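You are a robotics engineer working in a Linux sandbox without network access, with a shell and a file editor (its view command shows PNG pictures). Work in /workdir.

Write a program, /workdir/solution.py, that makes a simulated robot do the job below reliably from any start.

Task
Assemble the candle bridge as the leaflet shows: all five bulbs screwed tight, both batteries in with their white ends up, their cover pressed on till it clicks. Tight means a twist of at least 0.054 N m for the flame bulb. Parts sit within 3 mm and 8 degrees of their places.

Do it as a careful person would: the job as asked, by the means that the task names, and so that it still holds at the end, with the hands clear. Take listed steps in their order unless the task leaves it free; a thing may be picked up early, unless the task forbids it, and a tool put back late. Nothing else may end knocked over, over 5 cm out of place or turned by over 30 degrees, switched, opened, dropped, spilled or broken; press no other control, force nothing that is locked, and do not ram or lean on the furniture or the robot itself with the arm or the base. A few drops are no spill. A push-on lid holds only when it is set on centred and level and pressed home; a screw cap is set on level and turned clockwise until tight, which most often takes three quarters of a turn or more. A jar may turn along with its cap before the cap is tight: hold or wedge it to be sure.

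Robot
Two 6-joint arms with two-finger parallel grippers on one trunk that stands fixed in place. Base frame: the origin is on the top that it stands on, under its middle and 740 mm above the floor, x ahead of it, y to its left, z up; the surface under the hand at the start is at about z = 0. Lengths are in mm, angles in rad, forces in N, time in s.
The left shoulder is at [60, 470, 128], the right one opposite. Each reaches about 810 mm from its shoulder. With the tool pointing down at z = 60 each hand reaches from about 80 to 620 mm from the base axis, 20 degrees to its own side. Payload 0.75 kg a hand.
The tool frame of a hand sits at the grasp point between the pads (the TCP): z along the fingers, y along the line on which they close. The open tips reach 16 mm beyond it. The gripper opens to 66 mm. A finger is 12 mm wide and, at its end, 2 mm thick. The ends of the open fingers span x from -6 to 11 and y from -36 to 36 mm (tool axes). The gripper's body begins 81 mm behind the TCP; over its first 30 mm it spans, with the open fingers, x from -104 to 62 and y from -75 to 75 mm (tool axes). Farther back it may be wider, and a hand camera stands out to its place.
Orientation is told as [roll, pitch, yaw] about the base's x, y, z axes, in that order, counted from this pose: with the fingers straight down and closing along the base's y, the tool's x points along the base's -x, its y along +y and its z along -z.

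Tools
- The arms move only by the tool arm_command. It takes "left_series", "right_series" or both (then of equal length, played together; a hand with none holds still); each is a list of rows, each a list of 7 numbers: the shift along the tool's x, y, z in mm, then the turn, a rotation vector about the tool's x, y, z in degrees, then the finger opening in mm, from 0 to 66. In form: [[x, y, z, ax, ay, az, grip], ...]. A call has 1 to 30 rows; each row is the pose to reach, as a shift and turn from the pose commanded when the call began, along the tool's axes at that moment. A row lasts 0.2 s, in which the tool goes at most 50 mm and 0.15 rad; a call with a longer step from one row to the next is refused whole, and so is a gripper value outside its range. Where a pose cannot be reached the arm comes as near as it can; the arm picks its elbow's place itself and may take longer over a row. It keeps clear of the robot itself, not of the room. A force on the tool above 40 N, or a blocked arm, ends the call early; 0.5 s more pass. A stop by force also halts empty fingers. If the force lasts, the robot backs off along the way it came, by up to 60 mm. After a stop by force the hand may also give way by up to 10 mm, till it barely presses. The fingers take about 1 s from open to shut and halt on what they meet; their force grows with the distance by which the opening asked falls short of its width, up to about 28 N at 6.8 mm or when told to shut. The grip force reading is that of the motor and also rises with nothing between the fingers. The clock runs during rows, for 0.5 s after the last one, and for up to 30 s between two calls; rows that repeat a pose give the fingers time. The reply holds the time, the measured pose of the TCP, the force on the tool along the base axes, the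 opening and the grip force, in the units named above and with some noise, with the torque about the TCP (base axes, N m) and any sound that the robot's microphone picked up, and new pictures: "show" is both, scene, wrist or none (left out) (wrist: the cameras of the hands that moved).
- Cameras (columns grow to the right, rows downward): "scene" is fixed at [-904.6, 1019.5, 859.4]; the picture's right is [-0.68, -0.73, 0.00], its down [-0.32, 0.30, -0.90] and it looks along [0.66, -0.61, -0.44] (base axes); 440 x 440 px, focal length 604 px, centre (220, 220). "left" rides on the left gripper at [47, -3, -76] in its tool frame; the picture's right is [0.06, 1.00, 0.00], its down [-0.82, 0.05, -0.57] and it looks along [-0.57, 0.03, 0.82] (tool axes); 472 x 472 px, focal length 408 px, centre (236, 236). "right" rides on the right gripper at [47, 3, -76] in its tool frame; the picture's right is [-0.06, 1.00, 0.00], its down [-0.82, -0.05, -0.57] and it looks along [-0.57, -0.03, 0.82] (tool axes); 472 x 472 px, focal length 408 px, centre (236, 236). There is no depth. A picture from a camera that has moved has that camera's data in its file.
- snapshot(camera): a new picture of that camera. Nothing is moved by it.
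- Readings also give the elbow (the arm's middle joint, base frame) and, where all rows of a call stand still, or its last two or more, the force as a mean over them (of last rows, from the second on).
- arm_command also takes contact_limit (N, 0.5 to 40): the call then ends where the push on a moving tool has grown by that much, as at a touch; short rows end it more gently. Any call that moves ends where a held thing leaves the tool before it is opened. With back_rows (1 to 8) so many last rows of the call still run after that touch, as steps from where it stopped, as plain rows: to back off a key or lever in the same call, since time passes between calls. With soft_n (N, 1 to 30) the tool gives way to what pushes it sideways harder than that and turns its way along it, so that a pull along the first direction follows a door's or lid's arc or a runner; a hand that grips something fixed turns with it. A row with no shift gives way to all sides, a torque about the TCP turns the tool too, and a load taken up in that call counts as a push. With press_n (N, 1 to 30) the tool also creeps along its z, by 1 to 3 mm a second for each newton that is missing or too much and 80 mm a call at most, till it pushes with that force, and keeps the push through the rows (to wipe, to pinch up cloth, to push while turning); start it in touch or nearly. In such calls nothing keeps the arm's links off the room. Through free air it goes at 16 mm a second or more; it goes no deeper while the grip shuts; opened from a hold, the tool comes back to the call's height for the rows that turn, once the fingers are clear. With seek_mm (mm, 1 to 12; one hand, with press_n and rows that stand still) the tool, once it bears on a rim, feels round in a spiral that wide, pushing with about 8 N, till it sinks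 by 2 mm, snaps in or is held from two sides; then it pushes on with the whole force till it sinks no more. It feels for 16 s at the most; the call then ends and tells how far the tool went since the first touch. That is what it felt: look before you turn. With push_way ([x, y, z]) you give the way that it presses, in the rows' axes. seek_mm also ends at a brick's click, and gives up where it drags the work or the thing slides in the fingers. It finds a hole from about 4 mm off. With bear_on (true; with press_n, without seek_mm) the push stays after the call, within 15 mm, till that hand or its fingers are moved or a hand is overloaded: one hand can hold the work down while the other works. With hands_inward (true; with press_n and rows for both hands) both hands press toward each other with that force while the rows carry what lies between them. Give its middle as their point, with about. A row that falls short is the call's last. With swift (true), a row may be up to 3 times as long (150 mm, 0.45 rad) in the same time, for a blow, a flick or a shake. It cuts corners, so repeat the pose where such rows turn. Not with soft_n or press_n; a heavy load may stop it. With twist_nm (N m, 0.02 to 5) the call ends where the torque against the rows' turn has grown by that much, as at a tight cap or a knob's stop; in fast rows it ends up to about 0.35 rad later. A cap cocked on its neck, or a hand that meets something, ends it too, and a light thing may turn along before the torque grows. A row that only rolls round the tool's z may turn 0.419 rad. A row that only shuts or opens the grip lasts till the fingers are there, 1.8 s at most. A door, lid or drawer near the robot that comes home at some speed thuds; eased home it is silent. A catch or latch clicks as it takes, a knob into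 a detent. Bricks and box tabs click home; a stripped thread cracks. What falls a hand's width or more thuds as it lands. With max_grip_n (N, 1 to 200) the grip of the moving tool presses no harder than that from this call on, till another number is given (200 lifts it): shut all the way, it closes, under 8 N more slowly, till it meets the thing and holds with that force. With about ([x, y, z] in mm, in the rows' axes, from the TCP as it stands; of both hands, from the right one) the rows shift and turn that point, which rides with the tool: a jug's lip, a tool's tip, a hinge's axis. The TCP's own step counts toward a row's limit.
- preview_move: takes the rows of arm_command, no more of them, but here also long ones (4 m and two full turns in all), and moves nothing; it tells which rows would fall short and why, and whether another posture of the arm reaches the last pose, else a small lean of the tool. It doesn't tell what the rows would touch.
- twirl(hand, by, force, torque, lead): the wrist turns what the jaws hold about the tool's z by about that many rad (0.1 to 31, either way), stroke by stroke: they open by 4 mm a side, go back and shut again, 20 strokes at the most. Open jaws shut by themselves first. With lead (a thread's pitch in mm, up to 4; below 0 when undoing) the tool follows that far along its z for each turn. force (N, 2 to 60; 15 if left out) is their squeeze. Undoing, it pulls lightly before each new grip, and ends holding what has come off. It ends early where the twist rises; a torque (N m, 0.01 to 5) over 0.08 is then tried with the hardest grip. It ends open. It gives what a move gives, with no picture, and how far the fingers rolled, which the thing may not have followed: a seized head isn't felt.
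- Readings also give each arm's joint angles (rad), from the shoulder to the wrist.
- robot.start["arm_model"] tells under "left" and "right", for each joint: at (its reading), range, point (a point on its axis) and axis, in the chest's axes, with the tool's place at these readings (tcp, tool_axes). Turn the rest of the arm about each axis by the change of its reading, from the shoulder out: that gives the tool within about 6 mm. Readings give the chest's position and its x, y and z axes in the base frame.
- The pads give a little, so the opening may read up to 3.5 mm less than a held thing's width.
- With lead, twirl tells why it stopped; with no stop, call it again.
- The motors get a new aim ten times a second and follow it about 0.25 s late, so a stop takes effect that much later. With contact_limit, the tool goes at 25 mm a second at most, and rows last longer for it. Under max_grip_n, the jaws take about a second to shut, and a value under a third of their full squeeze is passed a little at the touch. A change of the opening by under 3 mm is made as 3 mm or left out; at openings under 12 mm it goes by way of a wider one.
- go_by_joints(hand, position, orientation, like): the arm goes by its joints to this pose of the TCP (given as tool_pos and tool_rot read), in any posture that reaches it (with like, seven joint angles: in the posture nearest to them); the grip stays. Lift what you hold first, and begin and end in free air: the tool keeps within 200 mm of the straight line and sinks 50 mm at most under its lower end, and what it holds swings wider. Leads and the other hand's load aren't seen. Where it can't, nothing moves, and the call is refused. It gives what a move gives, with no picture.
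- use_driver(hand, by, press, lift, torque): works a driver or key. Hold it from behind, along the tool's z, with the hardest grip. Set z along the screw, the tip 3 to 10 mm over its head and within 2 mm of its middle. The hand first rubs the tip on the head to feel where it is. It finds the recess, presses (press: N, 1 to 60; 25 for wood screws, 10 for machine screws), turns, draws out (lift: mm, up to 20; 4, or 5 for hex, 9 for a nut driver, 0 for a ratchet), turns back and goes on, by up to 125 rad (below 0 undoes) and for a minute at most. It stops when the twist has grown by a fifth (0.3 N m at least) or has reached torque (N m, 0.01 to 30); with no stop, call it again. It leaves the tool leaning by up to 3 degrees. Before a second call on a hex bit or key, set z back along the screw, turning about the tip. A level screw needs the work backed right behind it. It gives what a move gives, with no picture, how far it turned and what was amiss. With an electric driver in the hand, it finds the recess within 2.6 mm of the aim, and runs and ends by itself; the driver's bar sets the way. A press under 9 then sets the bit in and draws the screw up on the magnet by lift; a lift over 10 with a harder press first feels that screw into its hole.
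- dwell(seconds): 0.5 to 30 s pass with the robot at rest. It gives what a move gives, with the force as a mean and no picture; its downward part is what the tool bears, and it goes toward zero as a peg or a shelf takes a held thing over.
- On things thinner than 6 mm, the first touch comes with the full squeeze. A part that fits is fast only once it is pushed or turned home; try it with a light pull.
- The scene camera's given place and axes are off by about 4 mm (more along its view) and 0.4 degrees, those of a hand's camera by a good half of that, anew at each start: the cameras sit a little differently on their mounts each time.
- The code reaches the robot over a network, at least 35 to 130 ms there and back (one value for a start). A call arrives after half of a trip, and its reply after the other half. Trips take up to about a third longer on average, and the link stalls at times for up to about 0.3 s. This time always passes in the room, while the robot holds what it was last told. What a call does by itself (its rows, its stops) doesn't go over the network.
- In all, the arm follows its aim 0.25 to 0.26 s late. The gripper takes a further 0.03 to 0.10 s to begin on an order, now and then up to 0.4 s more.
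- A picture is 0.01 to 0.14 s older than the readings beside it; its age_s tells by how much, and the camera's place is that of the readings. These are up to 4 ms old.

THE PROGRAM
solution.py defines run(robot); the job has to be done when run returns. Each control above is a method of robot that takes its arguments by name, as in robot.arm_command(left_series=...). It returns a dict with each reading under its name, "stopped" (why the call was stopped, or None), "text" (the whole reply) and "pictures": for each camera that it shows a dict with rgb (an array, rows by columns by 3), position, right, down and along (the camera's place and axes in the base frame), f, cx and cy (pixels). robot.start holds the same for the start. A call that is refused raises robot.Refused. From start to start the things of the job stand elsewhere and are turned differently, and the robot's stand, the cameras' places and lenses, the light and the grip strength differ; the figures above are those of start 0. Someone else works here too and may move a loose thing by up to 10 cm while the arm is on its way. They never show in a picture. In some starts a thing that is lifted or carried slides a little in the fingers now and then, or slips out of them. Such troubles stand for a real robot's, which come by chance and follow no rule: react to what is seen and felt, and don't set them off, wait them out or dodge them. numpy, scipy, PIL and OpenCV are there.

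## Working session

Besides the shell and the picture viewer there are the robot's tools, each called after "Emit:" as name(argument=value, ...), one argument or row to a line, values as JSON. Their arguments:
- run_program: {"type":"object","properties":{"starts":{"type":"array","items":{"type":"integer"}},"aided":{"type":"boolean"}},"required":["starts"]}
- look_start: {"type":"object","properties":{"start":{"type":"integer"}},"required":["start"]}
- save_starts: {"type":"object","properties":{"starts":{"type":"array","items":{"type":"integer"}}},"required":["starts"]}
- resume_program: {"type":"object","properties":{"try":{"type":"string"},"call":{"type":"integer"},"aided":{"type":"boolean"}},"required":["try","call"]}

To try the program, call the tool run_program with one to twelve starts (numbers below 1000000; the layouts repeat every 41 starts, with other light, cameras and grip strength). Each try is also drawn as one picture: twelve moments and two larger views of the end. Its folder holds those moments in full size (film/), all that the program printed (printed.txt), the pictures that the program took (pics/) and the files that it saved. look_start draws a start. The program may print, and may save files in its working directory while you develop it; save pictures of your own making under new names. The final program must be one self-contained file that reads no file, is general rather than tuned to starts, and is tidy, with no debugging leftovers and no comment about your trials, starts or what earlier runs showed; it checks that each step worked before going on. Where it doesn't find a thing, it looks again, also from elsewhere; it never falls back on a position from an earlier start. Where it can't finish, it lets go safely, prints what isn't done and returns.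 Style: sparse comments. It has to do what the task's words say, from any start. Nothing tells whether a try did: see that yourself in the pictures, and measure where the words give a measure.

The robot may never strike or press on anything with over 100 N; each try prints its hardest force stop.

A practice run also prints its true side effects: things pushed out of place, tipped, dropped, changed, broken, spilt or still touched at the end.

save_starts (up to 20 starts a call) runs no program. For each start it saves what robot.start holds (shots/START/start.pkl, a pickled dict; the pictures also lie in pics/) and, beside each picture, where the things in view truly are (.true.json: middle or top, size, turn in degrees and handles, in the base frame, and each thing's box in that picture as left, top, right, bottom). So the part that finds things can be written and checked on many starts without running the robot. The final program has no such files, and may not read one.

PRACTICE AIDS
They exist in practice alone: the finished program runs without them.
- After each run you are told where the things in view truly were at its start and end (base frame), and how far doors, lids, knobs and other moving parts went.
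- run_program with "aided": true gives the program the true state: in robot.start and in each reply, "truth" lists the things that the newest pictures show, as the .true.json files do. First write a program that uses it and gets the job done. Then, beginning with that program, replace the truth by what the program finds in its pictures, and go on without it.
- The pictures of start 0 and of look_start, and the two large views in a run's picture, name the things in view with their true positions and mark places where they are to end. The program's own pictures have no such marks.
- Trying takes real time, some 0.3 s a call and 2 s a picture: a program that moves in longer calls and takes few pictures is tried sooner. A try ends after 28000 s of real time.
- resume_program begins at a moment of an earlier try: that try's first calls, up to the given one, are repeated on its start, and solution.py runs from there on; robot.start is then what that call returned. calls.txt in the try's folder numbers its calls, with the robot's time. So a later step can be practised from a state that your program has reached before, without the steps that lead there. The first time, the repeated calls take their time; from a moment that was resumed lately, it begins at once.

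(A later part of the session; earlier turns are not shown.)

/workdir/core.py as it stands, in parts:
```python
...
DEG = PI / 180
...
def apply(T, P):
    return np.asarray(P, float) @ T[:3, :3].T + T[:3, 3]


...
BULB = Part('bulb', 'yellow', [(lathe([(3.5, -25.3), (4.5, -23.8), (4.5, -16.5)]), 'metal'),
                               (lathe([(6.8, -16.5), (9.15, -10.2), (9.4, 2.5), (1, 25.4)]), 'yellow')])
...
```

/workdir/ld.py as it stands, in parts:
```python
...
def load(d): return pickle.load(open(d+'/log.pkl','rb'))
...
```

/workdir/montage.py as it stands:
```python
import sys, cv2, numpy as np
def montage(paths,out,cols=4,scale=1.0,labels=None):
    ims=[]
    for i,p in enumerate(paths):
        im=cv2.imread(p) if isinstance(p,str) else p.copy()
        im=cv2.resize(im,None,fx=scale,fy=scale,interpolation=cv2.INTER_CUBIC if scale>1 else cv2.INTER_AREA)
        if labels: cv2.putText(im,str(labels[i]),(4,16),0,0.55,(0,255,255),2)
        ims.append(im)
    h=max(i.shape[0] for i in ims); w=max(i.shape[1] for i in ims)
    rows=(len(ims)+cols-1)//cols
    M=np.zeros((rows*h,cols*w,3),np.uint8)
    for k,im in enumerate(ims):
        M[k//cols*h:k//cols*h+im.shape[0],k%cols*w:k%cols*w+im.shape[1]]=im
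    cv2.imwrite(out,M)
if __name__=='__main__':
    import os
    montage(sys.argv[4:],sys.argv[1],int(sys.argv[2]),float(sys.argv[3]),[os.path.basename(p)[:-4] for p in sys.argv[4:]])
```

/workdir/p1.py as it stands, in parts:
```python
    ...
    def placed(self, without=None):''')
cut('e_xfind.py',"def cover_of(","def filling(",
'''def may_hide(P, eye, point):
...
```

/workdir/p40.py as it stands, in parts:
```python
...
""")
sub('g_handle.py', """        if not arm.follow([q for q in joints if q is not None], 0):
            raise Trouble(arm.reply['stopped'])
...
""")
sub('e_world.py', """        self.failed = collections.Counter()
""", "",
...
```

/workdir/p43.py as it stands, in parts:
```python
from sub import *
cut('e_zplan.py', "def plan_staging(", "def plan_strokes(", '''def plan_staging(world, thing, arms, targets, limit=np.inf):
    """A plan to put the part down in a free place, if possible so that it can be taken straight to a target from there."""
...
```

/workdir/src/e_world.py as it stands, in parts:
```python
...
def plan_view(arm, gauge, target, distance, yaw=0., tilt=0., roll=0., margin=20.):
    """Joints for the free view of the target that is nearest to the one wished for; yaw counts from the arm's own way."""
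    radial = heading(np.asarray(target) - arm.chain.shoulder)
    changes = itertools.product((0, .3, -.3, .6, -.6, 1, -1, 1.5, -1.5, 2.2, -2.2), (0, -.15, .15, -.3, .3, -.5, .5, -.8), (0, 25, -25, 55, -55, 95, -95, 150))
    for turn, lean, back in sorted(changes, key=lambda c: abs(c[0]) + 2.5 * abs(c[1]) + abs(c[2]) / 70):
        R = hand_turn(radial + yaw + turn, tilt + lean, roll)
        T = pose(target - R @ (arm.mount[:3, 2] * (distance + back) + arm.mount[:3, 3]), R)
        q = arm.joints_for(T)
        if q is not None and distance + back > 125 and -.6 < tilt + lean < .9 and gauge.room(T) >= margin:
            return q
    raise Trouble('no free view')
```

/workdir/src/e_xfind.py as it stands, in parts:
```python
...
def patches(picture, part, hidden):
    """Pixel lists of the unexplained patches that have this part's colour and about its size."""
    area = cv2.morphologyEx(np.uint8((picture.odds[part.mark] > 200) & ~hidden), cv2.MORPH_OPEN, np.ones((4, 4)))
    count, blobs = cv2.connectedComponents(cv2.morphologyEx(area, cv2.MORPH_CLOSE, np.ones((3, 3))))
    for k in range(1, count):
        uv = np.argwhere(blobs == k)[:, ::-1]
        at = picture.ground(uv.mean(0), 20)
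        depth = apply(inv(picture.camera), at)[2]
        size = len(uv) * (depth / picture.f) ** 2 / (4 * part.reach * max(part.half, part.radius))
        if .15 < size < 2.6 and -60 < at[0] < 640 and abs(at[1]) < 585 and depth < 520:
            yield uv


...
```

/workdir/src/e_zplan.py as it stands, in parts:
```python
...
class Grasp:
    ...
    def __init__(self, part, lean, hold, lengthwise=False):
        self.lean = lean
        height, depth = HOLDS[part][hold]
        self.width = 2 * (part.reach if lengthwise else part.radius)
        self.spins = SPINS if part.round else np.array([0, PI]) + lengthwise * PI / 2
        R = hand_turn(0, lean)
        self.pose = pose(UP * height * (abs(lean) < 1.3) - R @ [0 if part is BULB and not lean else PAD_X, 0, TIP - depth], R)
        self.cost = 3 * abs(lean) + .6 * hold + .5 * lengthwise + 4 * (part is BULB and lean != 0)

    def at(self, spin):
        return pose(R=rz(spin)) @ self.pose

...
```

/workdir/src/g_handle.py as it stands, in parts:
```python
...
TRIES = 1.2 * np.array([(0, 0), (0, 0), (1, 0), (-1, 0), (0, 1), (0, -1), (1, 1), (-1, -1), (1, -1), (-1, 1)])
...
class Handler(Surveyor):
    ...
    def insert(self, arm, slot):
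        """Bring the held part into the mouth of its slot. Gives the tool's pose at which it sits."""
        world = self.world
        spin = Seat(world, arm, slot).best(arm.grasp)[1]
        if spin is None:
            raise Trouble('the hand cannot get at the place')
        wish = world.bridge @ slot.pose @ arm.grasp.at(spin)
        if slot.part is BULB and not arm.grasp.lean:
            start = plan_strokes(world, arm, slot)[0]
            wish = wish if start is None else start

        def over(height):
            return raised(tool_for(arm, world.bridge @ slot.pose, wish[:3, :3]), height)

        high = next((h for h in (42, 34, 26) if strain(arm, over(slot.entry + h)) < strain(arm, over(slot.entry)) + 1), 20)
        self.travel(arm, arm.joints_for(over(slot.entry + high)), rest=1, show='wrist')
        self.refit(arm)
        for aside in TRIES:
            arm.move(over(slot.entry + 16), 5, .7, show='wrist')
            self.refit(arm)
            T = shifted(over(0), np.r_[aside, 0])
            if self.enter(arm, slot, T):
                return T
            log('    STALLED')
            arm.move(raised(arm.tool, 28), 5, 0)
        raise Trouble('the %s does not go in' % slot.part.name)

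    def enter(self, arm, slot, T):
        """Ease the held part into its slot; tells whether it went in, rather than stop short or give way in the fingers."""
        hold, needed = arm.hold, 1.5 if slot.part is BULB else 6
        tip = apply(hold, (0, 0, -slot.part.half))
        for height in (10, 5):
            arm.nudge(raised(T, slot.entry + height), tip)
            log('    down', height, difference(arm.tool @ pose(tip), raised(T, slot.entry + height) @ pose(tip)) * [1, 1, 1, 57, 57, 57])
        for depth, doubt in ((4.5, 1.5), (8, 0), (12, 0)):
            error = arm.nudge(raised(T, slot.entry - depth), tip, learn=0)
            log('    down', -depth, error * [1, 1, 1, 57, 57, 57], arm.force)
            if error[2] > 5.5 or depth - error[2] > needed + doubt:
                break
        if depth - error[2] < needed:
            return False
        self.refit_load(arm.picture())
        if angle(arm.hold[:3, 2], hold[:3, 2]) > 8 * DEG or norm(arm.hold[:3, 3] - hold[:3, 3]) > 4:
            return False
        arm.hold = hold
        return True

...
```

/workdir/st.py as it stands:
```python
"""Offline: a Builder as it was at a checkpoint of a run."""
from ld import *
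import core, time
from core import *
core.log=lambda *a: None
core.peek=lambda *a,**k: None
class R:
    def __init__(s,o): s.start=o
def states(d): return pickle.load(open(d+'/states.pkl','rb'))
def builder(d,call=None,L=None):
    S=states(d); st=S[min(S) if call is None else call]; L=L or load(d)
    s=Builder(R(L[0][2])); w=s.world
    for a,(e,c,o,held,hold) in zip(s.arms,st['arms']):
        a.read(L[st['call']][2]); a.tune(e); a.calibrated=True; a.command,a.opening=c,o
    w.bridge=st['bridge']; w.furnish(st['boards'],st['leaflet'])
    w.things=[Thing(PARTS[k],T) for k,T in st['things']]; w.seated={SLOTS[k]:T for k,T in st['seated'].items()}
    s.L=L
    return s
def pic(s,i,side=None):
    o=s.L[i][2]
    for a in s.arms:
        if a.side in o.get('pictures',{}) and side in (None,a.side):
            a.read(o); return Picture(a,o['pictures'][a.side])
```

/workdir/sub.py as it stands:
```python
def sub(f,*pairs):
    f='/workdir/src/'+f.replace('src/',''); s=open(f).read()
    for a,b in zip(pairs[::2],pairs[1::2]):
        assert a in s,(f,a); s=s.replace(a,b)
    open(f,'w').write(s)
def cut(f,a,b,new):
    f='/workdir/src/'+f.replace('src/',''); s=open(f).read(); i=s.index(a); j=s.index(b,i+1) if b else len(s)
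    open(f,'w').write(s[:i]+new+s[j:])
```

```bash
cd /workdir && python3 - <<'E'
import json,glob,collections,numpy as np
S=collections.defaultdict(list)
for f in glob.glob('shots/*/pics/000_scene.true.json'):
    for t in json.load(open(f))['things']: S[t['name']].append(t['centre'])
for k,v in S.items():
    v=np.array(v); r=np.minimum(np.hypot(v[:,0]-60,v[:,1]-470),np.hypot(v[:,0]-60,v[:,1]+470))
    print(k,len(v),v.min(0),v.max(0),'r shoulder min %.0f, <218: %d'%(r.min(),(r<218).sum()))
E
ls runs/032_start23 | head -20; ls runs/032_start23/pics | wc -l
```

```text
candle bridge 45 [194. -83.  64.] [369.  52.  64.] r shoulder min 419, <218: 0
candle collar 201 [ 16. 112.   7.] [539. 479.  15.] r shoulder min 131, <218: 42
candle sleeve 216 [207.  92.  11.] [571. 513.  32.] r shoulder min 211, <218: 1
battery 85 [ 235. -491.    7.] [562. -98.  33.] r shoulder min 179, <218: 2
flame bulb 165 [ 101. -480.    9.] [ 533. -130.   34.] r shoulder min 127, <218: 50
battery cover 6 [ 231. -476.   22.] [ 450. -436.   22.] r shoulder min 171, <218: 2
bridge leaflet 2 [530. -55. 133.] [530. -55. 133.] r shoulder min 627, <218: 0
calls.txt
dbg.txt
film
film.png
log.pkl
peek_01_bridge.png
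peek_02_pick.png
pics
printed.txt
solution.py
states.pkl
786
```

View /workdir/start0/pics/000_scene.png

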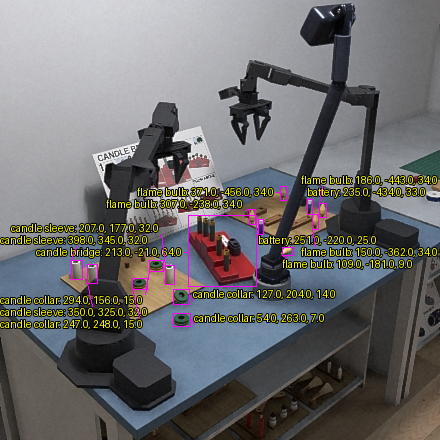

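```bash
cd /workdir && cat > p44.py <<'E'
from sub import *
sub('e_zplan.py', "        self.cost = 3 * abs(lean) + .6 * hold + .5 * lengthwise + 4 * (part is BULB and lean != 0)\n",
"""        end_on = 5 * DEG < lean < 50 * DEG
        self.cost = 3 * abs(lean) + .6 * hold + .5 * lengthwise + (4 + 2.5 * end_on) * (part is BULB and lean != 0)
""")
sub('e_world.py', "if q is not None and distance + back > 125 and", "if q is not None and q[2] > .62 and distance + back > 125 and")
sub('e_xfind.py', """    count, blobs =""", """    far, wide = (600, 545) if part.mark == 'white' else (640, 585)
    count, blobs =""", "-60 < at[0] < 640 and abs(at[1]) < 585", "-60 < at[0] < far and abs(at[1]) < wide")
sub('g_handle.py', """        for aside in TRIES:
""", """        stalls = []
        for aside in TRIES:
""", "if self.enter(arm, slot, T):", "if self.enter(arm, slot, T, stalls):",
"def enter(self, arm, slot, T):", "def enter(self, arm, slot, T, stalls):",
"""        tip = apply(hold, (0, 0, -slot.part.half))
        for height in (10, 5):""", """        if slot.part is BULB and arm.grasp.lean and stalls:
            needed = np.clip(np.median(stalls) + 3.2, -1, needed)
        tip = apply(hold, (0, 0, -slot.part.half))
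        for height in (10, 5):""",
"""        if depth - error[2] < needed:
            return False""", """        if depth - error[2] < needed:
            stalls.append(depth - error[2])
            return False""")
E
python3 p44.py && ./build.sh x_all.py && cat src/c_vision.py | cut -c1-220
```

```text
# ------------------------------------------------------------------ vision

#PALETTE
PALETTE = [
    ('table', 1.50, (-.14, .14, 5.02), (.035, .029, .333), (-.010, -.012, .032)),
    ('wood', .32, (.21, -.32, 4.65), (.037, .042, .270), (-.026, .021, -.011)),
    ('wood', 1.18, (.19, -.29, 5.27), (.034, .037, .205), (-.013, -.034, .027)),
    ('rack', .47, (.33, -.38, 4.46), (.056, .057, .330), (-.066, -.077, .055)),
    ('rack', .53, (.27, -.30, 5.08), (.046, .055, .225), (-.039, -.084, .005)),
    ('red', .29, (.90, .12, 4.52), (.149, .071, .231), (.006, .041, -.061)),
    ('red', .39, (1.15, .07, 5.22), (.129, .035, .213), (.010, .017, .032)),
    ('red', .33, (.91, .08, 5.09), (.403, .038, .253), (.024, -.237, .038)),
    ('white', .46, (.01, -.00, 5.44), (.027, .027, .207), (-.006, -.016, -.004)),
    ('white', .42, (.08, -.10, 5.04), (.046, .044, .238), (-.046, -.047, .041)),
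    ('white', .13, (.02, -.02, 4.97), (.040, .038, .260), (-.025, .049, .003)),
    ('green', .39, (-.39, -.27, 4.24), (.117, .081, .245), (.003, .015, -.004)),
    ('green', .61, (-.49, -.27, 4.76), (.144, .040, .225), (.073, .103, .058)),
    ('orange', .50, (.21, -.75, 4.82), (.177, .077, .304), (-.222, .307, .023)),
    ('blue', .45, (-.20, .40, 4.51), (.130, .055, .318), (-.083, -.090, .039)),
    ('blue', .34, (-.56, .58, 4.85), (.149, .035, .347), (-.040, -.106, -.110)),
    ('blue', .21, (.09, .10, 4.46), (.073, .078, .351), (-.115, .046, -.040)),
    ('yellow', .88, (.20, -.52, 5.21), (.051, .044, .234), (-.033, -.101, .009)),
    ('yellow', .12, (.15, -.39, 4.98), (.063, .072, .305), (-.059, -.122, .014)),
    ('brass', 1.00, (.34, -.81, 4.83), (.134, .129, .234), (-.022, -.020, .022)),
    ('dark', .54, (.00, .06, 4.36), (.043, .037, .327), (-.033, -.140, .090)),
    ('dark', .46, (.26, .09, 3.87), (.270, .039, .274), (-.007, -.062, .017)),
    ('post', 1.00, (.12, -.09, 3.94), (.157, .042, .238), (.001, .022, .037)),
    ('metal', .50, (.07, -.08, 4.72), (.086, .050, .348), (-.104, -.097, -.003)),
    ('finger', 1.00, (.04, .02, 3.63), (.062, .050, .304), (-.033, .033, .008)),
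]
#END
COLOURS = sorted({row[0] for row in PALETTE})


class Picture:
    """A picture from a hand's camera, with the likelihood of each colour at each pixel."""

    def __init__(self, arm, data):
        self.arm, self.q, self.width = arm, arm.q.copy(), arm.width
        self.rgb = np.asarray(data['rgb'], np.float32)
        self.size, self.f = len(self.rgb), float(data['f'])
        self.centre = np.array([data['cx'], data['cy']], float) - .5
        logs = np.log(cv2.GaussianBlur(self.rgb, (0, 0), .9) + 6)
        self.tone = np.dstack([logs[..., 0] - logs[..., 1], logs[..., 2] - logs[..., 1], logs.max(2)])
        tone = self.tone.reshape(-1, 3)
        odds = {name: 0 for name in COLOURS}
        for name, weight, mean, spread, skew in PALETTE:
            L = np.diag(spread) + np.array([[0, 0, 0], [skew[0], 0, 0], [skew[1], skew[2], 0]])
            d = (tone - np.float32(mean)) @ np.linalg.inv(L).T.astype(np.float32)
            odds[name] += (1 + np.einsum('ij,ij->i', d, d) / 8) ** -5.5 * np.float32(weight / np.prod(spread))
        best = np.max(list(odds.values()), axis=0)
        self.odds = {name: np.uint8(255 * v / best + .5).reshape(self.size, -1) for name, v in odds.items()}
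        self.odds['face'] = self.odds['green']
        hand = fingers_body(self.width) + [(P, 'finger') for P in pair(KNUCKLE, self.width)]
        self.hidden = self.mask(moved(inv(arm.mount), hand), 4 if arm.calibrated else 12)

    @property
    def camera(self):
        return self.arm.tool_at(self.q) @ self.arm.mount

    def like(self, name):
        return self.odds[name] / np.float32(255)

    def project(self, X):
        return X[..., :2] / X[..., 2:] * self.f + self.centre

    def sees(self, P):
        """The pixels of these points, and which of them are in view."""
        X = apply(inv(self.camera), P)
        uv = self.project(np.concatenate([X[..., :2], np.maximum(X[..., 2:], 1)], -1))
        return uv, ((uv > 0) & (uv < self.size - 1)).all(-1) & ~pick(self.hidden, uv)

    def ground(self, uv, z):
        """Where the rays through these pixels meet the level z."""
        camera = self.camera
        uv = (np.asarray(uv, float) - self.centre) / self.f
        rays = np.concatenate([uv, np.ones_like(uv[..., :1])], -1) @ camera[:3, :3].T
        return camera[:3, 3] + rays * (z - camera[2, 3]) / np.minimum(rays[..., 2:], -.05)

    def paint(self, solids):
        """Label map and outlines of solids that are given in the camera's frame."""
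        labels = np.zeros((self.size, self.size), np.uint8)
        outlines = []
        for k, (X, _) in enumerate(solids, 1):
            front = X[:, 2] > 12
            if not front.all():
                A, B = X[front][:, None], X[~front][None]
                X = np.vstack([X[front], (A + (B - A) * (A[..., 2:] - 12) / (A - B)[..., 2:]).reshape(-1, 3)])
            uv = self.project(X)
            if len(uv) < 3 or (uv.max(0) < 0).any() or (uv.min(0) > self.size).any():
                continue
            hull = cv2.convexHull(uv.astype(np.float32), returnPoints=False).ravel()
            cv2.fillConvexPoly(labels, np.int32(np.round(uv[hull] * 16)), k, 8, 4)
            outlines.append((k, uv[hull], X[hull]))
        return labels, outlines

    def mask(self, solids, margin=0):
        return grown(self.paint(solids)[0] > 0, margin)

    def contour(self, solids, hidden, step):
        """Visible points of the solids' outlines: place in space, pixel, normal, own and neighbouring label."""
        labels, outlines = self.paint(solids)
        labels[hidden] = 255
        rows = [np.zeros((0, 9))]
        for k, uv, X in outlines:
            d, Y = np.roll(uv, -1, 0) - uv, np.roll(X, -1, 0)
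            length = norm(d) + 1e-9
            ends = np.r_[0, np.cumsum(length)]
            at = np.arange(step / 2, ends[-1], step)
            e = np.searchsorted(ends, at) - 1
            s = (at - ends[e]) / length[e]
            u = uv[e] + d[e] * s[:, None]
            seen = ((u > 5) & (u < self.size - 6)).all(1)
            e, s, u = e[seen], s[seen], u[seen]
            n = np.c_[d[e, 1], -d[e, 0]] / length[e, None]
            s = s / Y[e, 2] / (s / Y[e, 2] + (1 - s) / X[e, 2])
            inner, outer, beyond = (pick(labels, u + w * n) for w in (-1.5, 2, 4))
            seen = (inner == k) & (outer < k) & (beyond != 255)
            rows.append(np.c_[X[e] + (Y[e] - X[e]) * s[:, None], u, n, inner, outer][seen])
        rows = np.vstack(rows)
        names = np.array(['any'] + [colour for _, colour in solids])
        own, other = names[rows[:, 7].astype(int)], names[rows[:, 8].astype(int)]
        keep = own != other
        return rows[keep, :3], rows[keep, 3:5], rows[keep, 5:7], own[keep], other[keep]

    def edges(self, u, n, own, other, reach):
        """How far along each normal the fitting edge lies, and how clear it is."""
        ts = np.arange(-reach - 3, reach + 3.1, .5)
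        grid = np.float32(u[:, None] + n[:, None] * ts[:, None])
        side = np.float32(n[:, None, ::-1] * [1.2, -1.2])
        line = sum(sample(self.rgb, grid + w * side) for w in (-1, 0, 1)) / 3
        slope = norm(line[:, 2:] - line[:, :-2])
        shading, slope = np.minimum(slope[:, :-10], slope[:, 10:]), slope[:, 5:-5]
        contrast = norm(line[:, 9:-3] - line[:, 3:-9]) / (norm(line[:, 6:-6]) + 60)
        inside, outside = np.full((2,) + slope.shape, .7, np.float32)
        for name in set(own) & set(self.odds):
            like = sample(self.odds[name], grid[own == name]) / 255
            inside[own == name], outside[own == name] = like[:, 2:-10], 1 - .8 * like[:, 10:-2]
        for name in set(other) & set(self.odds):
            outside[other == name] = sample(self.odds[name], grid[other == name])[:, 10:-2] / 255
        ts = ts[6:-6]
        sharp = np.clip(1.5 - 2 * shading / (slope + 1e-3), 0, 1)
        clear = np.minimum(contrast / .15, 1) * sharp * (.25 + .75 * inside) * (.25 + .75 * outside)
        peak = np.zeros(slope.shape, bool)
        peak[:, 1:-1] = (slope[:, 1:-1] >= slope[:, 2:]) & (slope[:, 1:-1] > slope[:, :-2])
        k = np.clip((peak * clear * np.sqrt(slope) * np.exp(-.5 * (ts / reach) ** 2)).argmax(1), 1, len(ts) - 2)
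        i = np.arange(len(k))
        before, top, after = slope[i, k - 1], slope[i, k], slope[i, k + 1]
        shift = ts[k] + np.clip(.25 * (before - after) / np.minimum(before - 2 * top + after, -1e-3), -.5, .5)
        return shift, clear[i, k] * peak[i, k]


def grown(area, margin):
    return cv2.dilate(np.uint8(area), np.ones((2 * margin + 1,) * 2, np.uint8)) > 0


def pick(image, uv):
    ij = np.clip(np.round(uv).astype(int), 0, len(image) - 1)
    return image[ij[..., 1], ij[..., 0]]


def sample(image, grid):
    return cv2.remap(image, grid[..., 0], grid[..., 1], cv2.INTER_LINEAR, borderMode=cv2.BORDER_REPLICATE)


def seen_from(camera, body, T):
    """The solids of a body at pose T, in the camera's frame."""
    local = inv(camera) @ T
    return moved(local, body(inv(local)[:3, 3]))


class Fit:
    """The pose at which a body's outlines lie on the edges of some pictures.

    A view is (picture, camera pose, hidden pixels). Spread says how far the pose may be from the prior.
    """

    def __init__(self, body, T, views, spread, reaches=(12, 9, 6, 4, 2.5, 2.5), prior=None, step=3.):
        prior = T if prior is None else prior
        stiffness = np.diag(1 / np.square(spread))
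        for reach in reaches:
            marks = []
            for picture, camera, hidden in views:
                X, u, n, own, other = picture.contour(seen_from(camera, body, T), hidden, step)
                if len(u):
                    shift, clear = picture.edges(u, n, own, other, reach)
                    marks.append((picture, camera, apply(inv(T) @ camera, X), u + n * shift[:, None], n, clear))
            self.pose, self.count, self.score, self.information = T, 0, 0., np.zeros((6, 6))
            if not marks:
                return
            clear = np.concatenate([mark[-1] for mark in marks])
            for _ in range(4):
                r, J = (np.concatenate(v) for v in zip(*[self.errors(T, *mark[:-1]) for mark in marks]))
                weight = clear / (1 + (r / (reach / 4)) ** 2) / max(reach / 4, 1) ** 2
                information = J.T @ (J * weight[:, None])
                d = -np.linalg.solve(information + stiffness, J.T @ (weight * r) + stiffness @ difference(T, prior))
                T = pose(T[:3, 3] + d[:3], rot(d[3:]) @ T[:3, :3])
        self.pose, self.count, self.information = T, len(r), information
        self.score = np.mean(np.minimum(clear / .3, 1) * np.exp(-.5 * (r / .9) ** 2))

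    @staticmethod
    def errors(T, picture, camera, P, u, n):
        arms = P @ T[:3, :3].T
        X = apply(inv(camera), arms + T[:3, 3])
        g = np.c_[n, -(n * X[:, :2]).sum(1) / X[:, 2]] * picture.f / X[:, 2:] @ camera[:3, :3].T
        return ((picture.project(X) - u) * n).sum(1), np.c_[g, np.cross(arms, g)]


def best_fit(body, T, views, spread, starts, reaches=(9, 6, 4, 3, 3), enough=.8):
    """The best of the fits that begin at these poses; of equally good ones, the nearest to T."""
    best, merit = None, -np.inf
    for start in starts:
        fit = Fit(body, start, views, spread, reaches, T)
        value = fit.score - min(.06 * norm(difference(fit.pose, T) / spread), .15)
        if value > merit:
            best, merit = fit, value
        if merit > enough:
            break
    return best


def view_of(picture):
    return picture, picture.camera, picture.hidden


def match_bridge(picture, body, T, turns):
    """Coarse poses of the bridge, best first: for each turn its red outline is slid onto the red pixels."""
    camera, free = picture.camera, ~picture.hidden
    red = (picture.like('red') > .5) & free
    count, blobs, stats, _ = cv2.connectedComponentsWithStats(cv2.morphologyEx(np.uint8(red), cv2.MORPH_CLOSE, np.ones((5, 5))))
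    if count < 2 or stats[1:, 4].max() < 4000:
        return []
    red &= np.isin(blobs, 1 + np.flatnonzero(stats[1:, 4] > stats[1:, 4].max() / 4))
    middle = lambda area: picture.ground(np.argwhere(area[::3, ::3])[:, ::-1] * 3, 25).mean(0)
    goal, found = middle(red), []
    for turn in turns:
        guess = pose(goal * [1, 1, 0], rz(turn)) if T is None else pose(T[:3, 3], rz(turn) @ T[:3, :3])
        for _ in range(4):
            solids = seen_from(camera, body, guess)
            labels = picture.paint(solids)[0]
            names = np.array(['any'] + [colour for _, colour in solids])
            area = (names == 'red')[labels] & free
            if area.sum() < 500:
                break
            guess = shifted(guess, 1.2 * (goal - middle(area)))
        else:
            marks = sum(picture.like(name)[(names == name)[labels] & free].sum() for name in ('white', 'dark', 'brass'))
            found.append((((area & red).sum() + marks) / (area | red).sum(), guess))
    return [guess for _, guess in sorted(found, key=lambda item: -item[0])]


def find_on_ground(pictures, colours, xs, ys, centres):
    """The pose of the rectangle xs by ys that best covers these colours on the table, among the allowed centres."""
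    cell = 5.
    grid = np.dstack(np.meshgrid(np.arange(-100, 850, cell), np.arange(-700, 700, cell), [4.], indexing='ij'))
    total, count = np.zeros((2,) + grid.shape[:2], np.float32)
    for picture in pictures:
        uv, seen = picture.sees(grid)
        total += seen * (pick(np.max([picture.like(name) for name in colours], 0), uv) - .5)
        count += seen
    votes = total / (count + .3)
    x, y = np.meshgrid(*[np.arange(-260, 261, cell)] * 2, indexing='ij')
    best = (-np.inf, None)
    for yaw in np.arange(-30, 31, 1.5) * DEG:
        u, v = x * np.cos(yaw) + y * np.sin(yaw), y * np.cos(yaw) - x * np.sin(yaw)
        out = np.maximum(np.maximum(xs[0] - u, u - xs[1]), np.maximum(ys[0] - v, v - ys[1]))
        kernel = np.float32(out < 0) - np.float32((out >= 0) & (out < 25) & (u < xs[1]))
        score = np.where(centres(grid), cv2.filter2D(votes, -1, kernel, borderType=cv2.BORDER_CONSTANT), -np.inf)
        if score.max() > best[0]:
            best = (score.max(), pose(grid.reshape(-1, 3)[score.argmax()] * [1, 1, 0], rz(yaw)))
    return best[1]
```

Emit:
run_program(
  starts=[30,31,32,33,34,35],
  aided=true,
)

```text
start 30: the program ran to its end; ended at 1098 s after 633 calls; force stops 0; side effects: none; picture: runs/034_start30/film.png
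truly, at the start (base frame, mm): candle bridge middle [347.0, -9.0, 64.0], turned 0.0 degrees; candle collar middle [271.0, 174.0, 15.0], turned -106.0 degrees; candle sleeve middle [341.0, 466.0, 11.0], turned -1.0 degrees; candle collar middle [254.0, 274.0, 15.0], turned -47.0 degrees; candle sleeve middle [468.0, 296.0, 32.0], turned -41.0 degrees; candle collar middle [223.0, 401.0, 15.0], turned 43.0 degrees; candle sleeve middle [502.0, 240.0, 32.0], turned 120.0 degrees; candle collar middle [459.0, 160.0, 13.0], turned 16.0 degrees; candle sleeve middle [323.0, 335.0, 32.0], turned 119.0 degrees; candle collar middle [361.0, 224.0, 15.0], turned 55.0 degrees; candle sleeve middle [410.0, 460.0, 11.0], turned -2.0 degrees; flame bulb middle [265.0, -333.0, 34.0], turned -154.0 degrees; flame bulb middle [240.0, -402.0, 34.0], turned 106.0 degrees; flame bulb middle [269.0, -249.0, 34.0], turned 29.0 degrees; flame bulb middle [508.0, -271.0, 34.0], turned -5.0 degrees; flame bulb middle [476.0, -217.0, 34.0], turned -2.0 degrees
truly, at the end (base frame, mm): candle bridge middle [254.0, -88.0, 64.0], turned 18.0 degrees; candle collar middle [192.0, -77.0, 55.0], turned 44.0 degrees; candle sleeve middle [244.0, -59.0, 103.0], turned -174.0 degrees; candle collar middle [352.0, -25.0, 37.0], turned 58.0 degrees; candle sleeve middle [139.0, -93.0, 67.0], turned -94.0 degrees; candle collar middle [245.0, -60.0, 73.0], turned 156.0 degrees; candle sleeve middle [351.0, -26.0, 67.0], turned 82.0 degrees; candle collar middle [298.0, -43.0, 55.0], turned -60.0 degrees; candle sleeve middle [192.0, -77.0, 85.0], turned -168.0 degrees; candle collar middle [139.0, -93.0, 37.0], turned 70.0 degrees; candle sleeve middle [299.0, -42.0, 85.0], turned -174.0 degrees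; flame bulb middle [298.0, -42.0, 127.0], turned -119.0 degrees; flame bulb middle [352.0, -25.0, 109.0], turned -139.0 degrees; battery cover middle [265.0, -122.0, 56.0], turned 17.0 degrees; parts board middle [360.0, 296.0, 12.0], turned -91.0 degrees; parts board middle [380.0, -310.0, 12.0], turned -90.0 degrees
The candle bridge is assembled.

start 31: the program ran to its end; ended at 1207 s after 649 calls; force stops 0; side effects: none; picture: runs/034_start31/film.png
truly, at the start (base frame, mm): candle bridge middle [255.0, 47.0, 64.0], turned -100.0 degrees; candle sleeve middle [570.0, 477.0, 11.0], turned -85.0 degrees; candle collar middle [270.0, 376.0, 15.0], turned 42.0 degrees; candle sleeve middle [407.0, 356.0, 32.0], turned -2.0 degrees; candle collar middle [223.0, 450.0, 12.0], turned 147.0 degrees; candle sleeve middle [397.0, 429.0, 32.0], turned -97.0 degrees; candle collar middle [370.0, 265.0, 15.0], turned -90.0 degrees; candle sleeve middle [328.0, 398.0, 32.0], turned -83.0 degrees; candle collar middle [332.0, 466.0, 15.0], turned -26.0 degrees; candle sleeve middle [498.0, 378.0, 32.0], turned -89.0 degrees; battery middle [500.0, -185.0, 33.0], turned 37.0 degrees; battery middle [442.0, -353.0, 33.0], turned 176.0 degrees; flame bulb middle [205.0, -206.0, 26.0], turned -24.0 degrees; flame bulb middle [267.0, -178.0, 34.0], turned -151.0 degrees; flame bulb middle [424.0, -145.0, 34.0], turned 30.0 degrees; flame bulb middle [513.0, -239.0, 34.0], turned 2.0 degrees
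truly, at the end (base frame, mm): candle bridge middle [244.0, -24.0, 64.0], turned -164.0 degrees; candle collar middle [306.0, -38.0, 55.0], turned -115.0 degrees; candle sleeve middle [252.0, -53.0, 103.0], turned 4.0 degrees; candle collar middle [198.0, -69.0, 55.0], turned -173.0 degrees; candle sleeve middle [144.0, -83.0, 67.0], turned -93.0 degrees; candle collar middle [253.0, -53.0, 73.0], turned -63.0 degrees; candle sleeve middle [198.0, -68.0, 85.0], turned -25.0 degrees; candle collar middle [360.0, -23.0, 37.0], turned 57.0 degrees; candle sleeve middle [306.0, -38.0, 85.0], turned 5.0 degrees; candle collar middle [145.0, -84.0, 37.0], turned 87.0 degrees; flame bulb middle [198.0, -68.0, 127.0], turned 3.0 degrees; flame bulb middle [144.0, -83.0, 109.0], turned 135.0 degrees; flame bulb middle [252.0, -53.0, 145.0], turned 29.0 degrees; flame bulb middle [306.0, -38.0, 127.0], turned 114.0 degrees; battery cover middle [234.0, 10.0, 56.0], turned 15.0 degrees; parts board middle [380.0, 350.0, 12.0], turned -90.0 degrees
The candle bridge is assembled.

start 32: the program ran to its end; ended at 1217 s after 676 calls; force stops 0; side effects: none; picture: runs/034_start32/film.png
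truly, at the start (base frame, mm): candle bridge middle [256.0, -45.0, 64.0], turned -162.0 degrees; candle sleeve middle [213.0, 151.0, 32.0], turned 152.0 degrees; candle collar middle [140.0, 181.0, 15.0], turned 128.0 degrees; candle sleeve middle [406.0, 92.0, 11.0], turned 179.0 degrees; candle collar middle [191.0, 360.0, 15.0], turned 3.0 degrees; candle sleeve middle [376.0, 306.0, 32.0], turned -4.0 degrees; candle collar middle [412.0, 247.0, 15.0], turned -125.0 degrees; candle sleeve middle [316.0, 166.0, 32.0], turned -162.0 degrees; candle collar middle [393.0, 362.0, 15.0], turned -60.0 degrees; candle sleeve middle [335.0, 420.0, 11.0], turned 178.0 degrees; battery middle [386.0, -425.0, 33.0], turned -56.0 degrees; battery middle [390.0, -333.0, 33.0], turned 163.0 degrees; flame bulb middle [123.0, -299.0, 26.0], turned -28.0 degrees; flame bulb middle [194.0, -438.0, 34.0], turned -27.0 degrees; flame bulb middle [135.0, -358.0, 34.0], turned -54.0 degrees; flame bulb middle [300.0, -285.0, 34.0], turned 154.0 degrees
truly, at the end (base frame, mm): candle bridge middle [238.0, -34.0, 64.0], turned -165.0 degrees; candle collar middle [246.0, -63.0, 73.0], turned 79.0 degrees; candle sleeve middle [138.0, -92.0, 67.0], turned 122.0 degrees; candle collar middle [300.0, -48.0, 55.0], turned -83.0 degrees; candle sleeve middle [354.0, -35.0, 67.0], turned -94.0 degrees; candle collar middle [192.0, -77.0, 55.0], turned -154.0 degrees; candle sleeve middle [192.0, -77.0, 85.0], turned -178.0 degrees; candle collar middle [354.0, -35.0, 37.0], turned -70.0 degrees; candle sleeve middle [300.0, -49.0, 85.0], turned -167.0 degrees; candle collar middle [138.0, -92.0, 37.0], turned -176.0 degrees; candle sleeve middle [246.0, -63.0, 103.0], turned 50.0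 degrees; flame bulb middle [192.0, -77.0, 127.0], turned 156.0 degrees; flame bulb middle [354.0, -35.0, 109.0], turned 11.0 degrees; flame bulb middle [138.0, -91.0, 109.0], turned -165.0 degrees; battery cover middle [229.0, 1.0, 56.0], turned -165.0 degrees; parts board middle [280.0, -360.0, 12.0], turned -90.0 degrees
The candle bridge is assembled.

start 33: the program ran to its end; ended at 1164 s after 648 calls; force stops 0; side effects: none; picture: runs/034_start33/film.png
truly, at the start (base frame, mm): candle bridge middle [299.0, -8.0, 64.0], turned 137.0 degrees; candle collar middle [289.0, 217.0, 15.0], turned -90.0 degrees; candle sleeve middle [409.0, 266.0, 32.0], turned 113.0 degrees; candle collar middle [228.0, 302.0, 15.0], turned 10.0 degrees; candle sleeve middle [344.0, 230.0, 32.0], turned 57.0 degrees; candle collar middle [211.0, 392.0, 11.0], turned 145.0 degrees; candle sleeve middle [340.0, 381.0, 32.0], turned 28.0 degrees; candle collar middle [507.0, 381.0, 15.0], turned 80.0 degrees; candle sleeve middle [428.0, 427.0, 32.0], turned -10.0 degrees; candle collar middle [517.0, 254.0, 15.0], turned 117.0 degrees; candle sleeve middle [433.0, 144.0, 11.0], turned 178.0 degrees; battery middle [509.0, -331.0, 33.0], turned 89.0 degrees; battery middle [488.0, -415.0, 33.0], turned -81.0 degrees; flame bulb middle [216.0, -383.0, 26.0], turned -33.0 degrees; flame bulb middle [262.0, -269.0, 34.0], turned -63.0 degrees; flame bulb middle [250.0, -345.0, 34.0], turned 146.0 degrees
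truly, at the end (base frame, mm): candle bridge middle [233.0, -35.0, 64.0], turned -166.0 degrees; candle collar middle [349.0, -38.0, 37.0], turned 93.0 degrees; candle sleeve middle [295.0, -51.0, 85.0], turned 78.0 degrees; candle collar middle [186.0, -78.0, 55.0], turned -140.0 degrees; candle sleeve middle [349.0, -38.0, 67.0], turned -46.0 degrees; candle collar middle [241.0, -65.0, 73.0], turned -83.0 degrees; candle sleeve middle [186.0, -78.0, 85.0], turned -171.0 degrees; candle collar middle [132.0, -92.0, 37.0], turned 59.0 degrees; candle sleeve middle [132.0, -92.0, 67.0], turned -104.0 degrees; candle collar middle [295.0, -51.0, 55.0], turned 96.0 degrees; candle sleeve middle [240.0, -65.0, 103.0], turned -80.0 degrees; flame bulb middle [241.0, -64.0, 145.0], turned -22.0 degrees; flame bulb middle [295.0, -51.0, 127.0], turned -33.0 degrees; flame bulb middle [186.0, -78.0, 127.0], turned 161.0 degrees; flame bulb middle [349.0, -37.0, 109.0], turned -143.0 degrees; battery cover middle [225.0, 0.0, 56.0], turned -166.0 degrees
The candle bridge is assembled.

start 34: the program ran to its end; ended at 1144 s after 636 calls; force stops 0; side effects: none; picture: runs/034_start34/film.png
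truly, at the start (base frame, mm): candle bridge middle [294.0, -49.0, 64.0], turned -15.0 degrees; candle collar middle [239.0, 225.0, 15.0], turned -156.0 degrees; candle sleeve middle [392.0, 130.0, 32.0], turned -173.0 degrees; candle collar middle [116.0, 213.0, 7.0], turned 124.0 degrees; candle sleeve middle [313.0, 215.0, 32.0], turned -51.0 degrees; candle sleeve middle [478.0, 227.0, 32.0], turned 29.0 degrees; candle collar middle [325.0, 372.0, 15.0], turned 80.0 degrees; candle sleeve middle [457.0, 325.0, 32.0], turned 179.0 degrees; candle collar middle [477.0, 381.0, 13.0], turned -55.0 degrees; candle sleeve middle [286.0, 154.0, 32.0], turned 96.0 degrees; battery middle [456.0, -233.0, 33.0], turned 116.0 degrees; battery middle [277.0, -238.0, 33.0], turned 168.0 degrees; flame bulb middle [210.0, -259.0, 34.0], turned 81.0 degrees; flame bulb middle [194.0, -456.0, 34.0], turned -139.0 degrees; flame bulb middle [173.0, -305.0, 26.0], turned -30.0 degrees; flame bulb middle [441.0, -353.0, 34.0], turned 21.0 degrees
truly, at the end (base frame, mm): candle bridge middle [251.0, -92.0, 64.0], turned 15.0 degrees; candle collar middle [190.0, -79.0, 55.0], turned 23.0 degrees; candle sleeve middle [244.0, -63.0, 103.0], turned -168.0 degrees; candle collar middle [352.0, -34.0, 37.0], turned -105.0 degrees; candle sleeve middle [189.0, -78.0, 85.0], turned 1.0 degrees; candle collar middle [244.0, -64.0, 73.0], turned 132.0 degrees; candle sleeve middle [351.0, -34.0, 67.0], turned -3.0 degrees; candle collar middle [298.0, -48.0, 55.0], turned 154.0 degrees; candle sleeve middle [135.0, -94.0, 67.0], turned 125.0 degrees; candle collar middle [135.0, -94.0, 37.0], turned -87.0 degrees; candle sleeve middle [298.0, -49.0, 85.0], turned 99.0 degrees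; flame bulb middle [189.0, -78.0, 127.0], turned 125.0 degrees; flame bulb middle [243.0, -64.0, 145.0], turned 30.0 degrees; flame bulb middle [297.0, -49.0, 127.0], turned -42.0 degrees; flame bulb middle [135.0, -93.0, 109.0], turned -58.0 degrees; flame bulb middle [351.0, -34.0, 109.0], turned -137.0 degrees
The candle bridge is assembled.

start 35: the program ran to its end; ended at 1380 s after 736 calls; force stops 0; side effects: none; picture: runs/034_start35/film.png
truly, at the start (base frame, mm): candle bridge middle [285.0, 45.0, 64.0], turned -117.0 degrees; candle collar middle [71.0, 284.0, 7.0], turned 127.0 degrees; candle sleeve middle [513.0, 299.0, 11.0], turned 94.0 degrees; candle collar middle [231.0, 261.0, 15.0], turned 82.0 degrees; candle sleeve middle [298.0, 272.0, 32.0], turned 29.0 degrees; candle collar middle [238.0, 449.0, 15.0], turned 179.0 degrees; candle sleeve middle [323.0, 479.0, 32.0], turned -175.0 degrees; candle collar middle [389.0, 474.0, 15.0], turned -98.0 degrees; candle sleeve middle [437.0, 297.0, 32.0], turned -3.0 degrees; candle collar middle [439.0, 366.0, 15.0], turned -25.0 degrees; candle sleeve middle [369.0, 328.0, 32.0], turned -31.0 degrees; battery middle [464.0, -216.0, 33.0], turned -173.0 degrees; battery middle [394.0, -359.0, 33.0], turned -100.0 degrees; flame bulb middle [189.0, -220.0, 34.0], turned 145.0 degrees; flame bulb middle [199.0, -161.0, 34.0], turned -115.0 degrees; flame bulb middle [148.0, -248.0, 26.0], turned -149.0 degrees
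truly, at the end (base frame, mm): candle bridge middle [248.0, -28.0, 64.0], turned -162.0 degrees; candle collar middle [204.0, -73.0, 55.0], turned -1.0 degrees; candle sleeve middle [257.0, -56.0, 103.0], turned 104.0 degrees; candle collar middle [310.0, -39.0, 55.0], turned 16.0 degrees; candle sleeve middle [151.0, -91.0, 67.0], turned 123.0 degrees; candle collar middle [257.0, -57.0, 73.0], turned -65.0 degrees; candle sleeve middle [204.0, -74.0, 85.0], turned -18.0 degrees; candle collar middle [151.0, -90.0, 37.0], turned -27.0 degrees; candle sleeve middle [363.0, -22.0, 67.0], turned -39.0 degrees; candle collar middle [364.0, -22.0, 37.0], turned 0.0 degrees; candle sleeve middle [311.0, -39.0, 85.0], turned 107.0 degrees; flame bulb middle [310.0, -39.0, 127.0], turned 148.0 degrees; flame bulb middle [364.0, -22.0, 109.0], turned 137.0 degrees; flame bulb middle [204.0, -73.0, 127.0], turned -112.0 degrees; flame bulb middle [151.0, -91.0, 109.0], turned -89.0 degrees; flame bulb middle [257.0, -56.0, 145.0], turned 4.0 degrees
The candle bridge is assembled.
```

```bash
cd /workdir && python3 rep.py 034 | cut -c1-200 | head -70
```

```text
== runs/034_start30 slots 18 real 965.09 cpu 68.73 things 18
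  88 [3 collar] load 0.79 364 [ 1.47 0.02 -2.95 -0.13 -0.06 -0.79]
  141 [5 collar] down 5 [-0.33 2.08 1.39 -0.12 -0.87 -0.12]
== runs/034_start31 slots 18 real 992.42 cpu 64.3 things 18
  277 [12 sleeve] lay down [120. 115. 11.05] [0.99 0.17 0. ]
== runs/034_start32 slots 18 real 1039.58 cpu 70.36 things 18
  39 [0 battery] load 0.76 63 [-0.24 0.03 -1.75 0.12 -4.07 0.02]
  183 [7 collar] down 5 [ 0.72 -0.16 -4.21 0.19 -0.1 -0.22]
== runs/034_start33 slots 18 real 1022.38 cpu 81.23 things 18
  64 [2 cover] gone cover [ 353.36 -318.19 22.76] 0.01
  67 [2 cover] TROUBLE the cover is not where it was pick
  69 [2 cover] new cover [ 387.54 -386.29 20.43] 1.0 0.79
  122 [4 collar] STALLED
  129 [4 collar] STALLED
  241 [9 sleeve] STALLED
  322 [13 bulb] load 0.78 58 [-0.1 -0.04 2.74 -0.04 -0.48 -0. ]
  360 [14 bulb] bridge 0.45 627 [ 0.18 -1.37 -0.07 -0.17 -0.06 -0.08]
== runs/034_start34 slots 18 real 1016.16 cpu 70.88 things 18
  100 [3 collar] NOTE binds
  393 [17 bulb] load 0.78 48 [-0. -0.15 0.68 -0.1 4.67 -0. ]
== runs/034_start35 slots 18 real 1180.45 cpu 97.66 things 17
  26 [0 battery] bridge 0.88 783 [ 6.56 3.05 0.82 -0.26 0.18 1.45]
  63 [2 cover] search cover 0.7
  64 [2 cover] new cover [314.32 -58.55 16.98] -0.99 0.49
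  65 [2 cover] TROUBLE no cover can be taken choose
  66 [2 cover] TROUBLE no cover can be taken choose
  68 [2 cover] search cover -0.7
  69 [2 cover] new cover [516.81 278.63 15.07] -0.01 0.67
  70 [2 cover] TROUBLE no cover can be taken choose
  71 [2 cover] gone cover [516.81 278.63 15.07] 0.09
  74 [2 cover] TROUBLE the cover is not where it was pick
  76 [2 cover] search cover 0
  77 [2 cover] new cover [ 310.02 -339.2 20.44] 1.0 0.7
  78 [2 cover] TROUBLE no cover can be taken choose
  106 [3 collar] down 5 [-0.15 0.44 -5.55 0.54 -0.38 0.31]
  110 [3 collar] STALLED
  117 [3 collar] STALLED
  146 [4 collar] load 0.26 345 [-3.05 0.17 -2.89 1.1 6.16 -0.4 ]
  148 [4 collar] TROUBLE the part has shifted in the hand refit_load
  149 [4 collar] lay down [120. 115. 6.5] [0. 0. 1.]
  150 [4 collar] load 0.26 340 [-3.35 0.35 -1.36 -0.05 7.81 0.37]
  206 [6 collar] STALLED
  254 [8 sleeve] down 5 [ 0.44 -1.21 -4.05 0.03 0.68 -0.01]
  351 [13 bulb] load 0.67 69 [-1.06 -0.34 2.63 0.58 1.69 0.04]
  448 [17 bulb] TROUBLE the bulb is not where it was pick
  450 [17 bulb] new bulb [ 358.47 -164.56 18.03] 0.02 0.72
  455 [17 bulb] load 0.80 51 [ 0.02 -0.26 -1.79 0.37 11.95 0.29]
```

View /workdir/runs/034_start35/film.png

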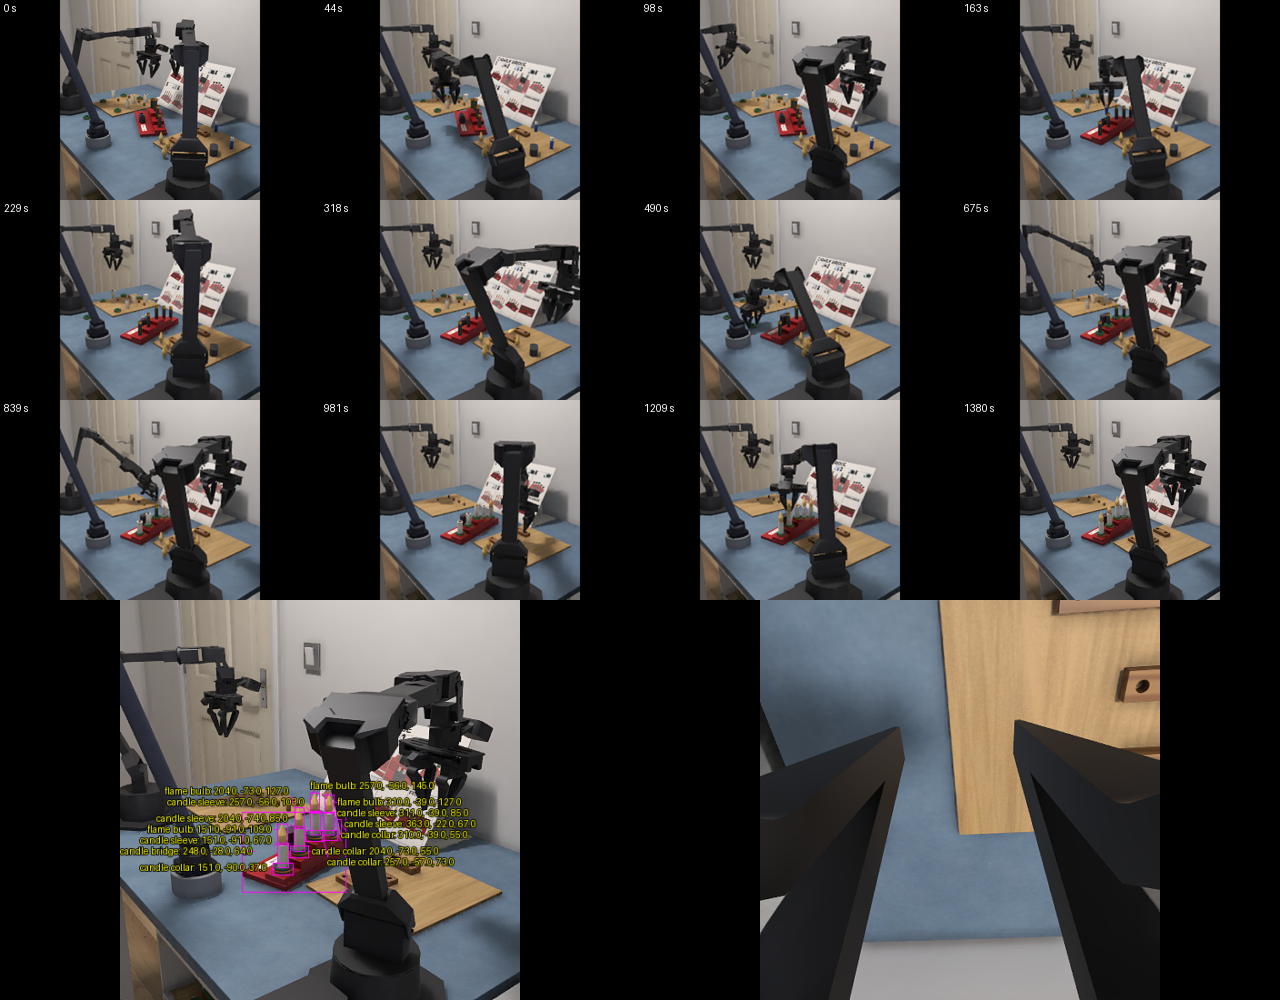

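```bash
cd /workdir && cat tsurv.py | head -40; cat ld.py; sed -n 1,24p runs/034_start35/dbg.txt | cut -c1-130
```

```text
"""Offline discovery check on the survey pictures of runs."""
from st import *
import sys
KN={'battery':'battery','cover':'battery cover','collar':'candle collar','sleeve':'candle sleeve','bulb':'flame bulb'}
for d in sys.argv[1:]:
    L=load(d); S=states(d); s=builder(d,L=L); n=min(S); w=s.world; old=len(w.things); w.things=[]
    P=[pic(s,i) for i in range(1,n+1) if L[i][2].get('pictures')]; t=time.time(); discover(w,P)
    tr={}
    for i in range(n+1):
        for x in L[i][2].get('truth',[]): tr[x['name'],tuple(x['centre'])]=x
    out=[]
    for th in w.things:
        e=min([norm(np.array(c)-th.at) for (k,c) in tr if k==KN[th.part.name]],default=-1)
        if e>8 or e<0 or th.score<.55: out.append('%s e%.0f s%.2f'%(th.part.name,e,th.score))
    print(d[5:],old,len(w.things),[p.name for p in PARTS if w.missing(p)],out,'%.0fs'%(time.time()-t),flush=True)
import pickle,glob,numpy as np,cv2
from montage import montage
np.set_printoptions(precision=2,suppress=True,linewidth=170)
def load(d): return pickle.load(open(d+'/log.pkl','rb'))
def shots(L):
    out=[]
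    for i,(n,kw,o) in enumerate(L):
        if isinstance(o,dict):
            for h in('left','right'):
                if h in o.get('pictures',{}): out.append((i,h,o))
    return out
RUNS=['runs/010_start1']+sorted(glob.glob('runs/011_*'))
calibration 14 4.31 [np.float64(0.9764880165376606), np.float64(0.9701391248341555)] [281.42  47.18]
thing battery [ 461.41 -212.68   35.5 ] up 1.00 0.69
thing bulb [ 292.71 -267.49   34.  ] up 1.00 0.72
thing sleeve [363.88 331.14  31.81] up 1.00 0.69
thing sleeve [433.66 299.1   31.86] up 1.00 0.73
thing collar [ 67.05 285.62   8.65] up 1.00 0.87
thing sleeve [506.8  302.78   7.77] up 0.01 0.65
thing sleeve [318.81 483.26  28.61] up 1.00 0.64
thing bulb [ 196.55 -159.11   34.01] up 1.00 0.52
thing bulb [ 186.76 -217.34   34.34] up 1.00 0.5
thing bulb [ 356.   -165.85   19.99] up 0.09 0.48
thing bulb [ 144.7  -248.21   27.77] up 1.00 0.48
thing collar [226.59 264.09  14.12] up 1.00 0.56
thing sleeve [293.76 274.92  31.54] up 1.00 0.58
thing battery [ 392.64 -355.69   33.72] up 1.00 0.57
thing collar [432.58 368.98  14.2 ] up 1.00 0.47
thing collar [382.28 478.18  13.23] up 1.00 0.59
thing collar [231.09 452.49  16.32] up 1.00 0.57
CHECKPOINT 31
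SLOT 0 battery
haul left [281.42  47.18] -117.04 -> [237.24 -26.02] -165.0 height 6.0 36.97 2.13
    bridge 0.85 791 [ 0.17  0.14  0.17 -0.05  0.07 -0.08]
    bridge 0.77 684 [-0.15 -0.23 -0.22 -0.03 -0.01 -0.05]
    grip 51.8
```

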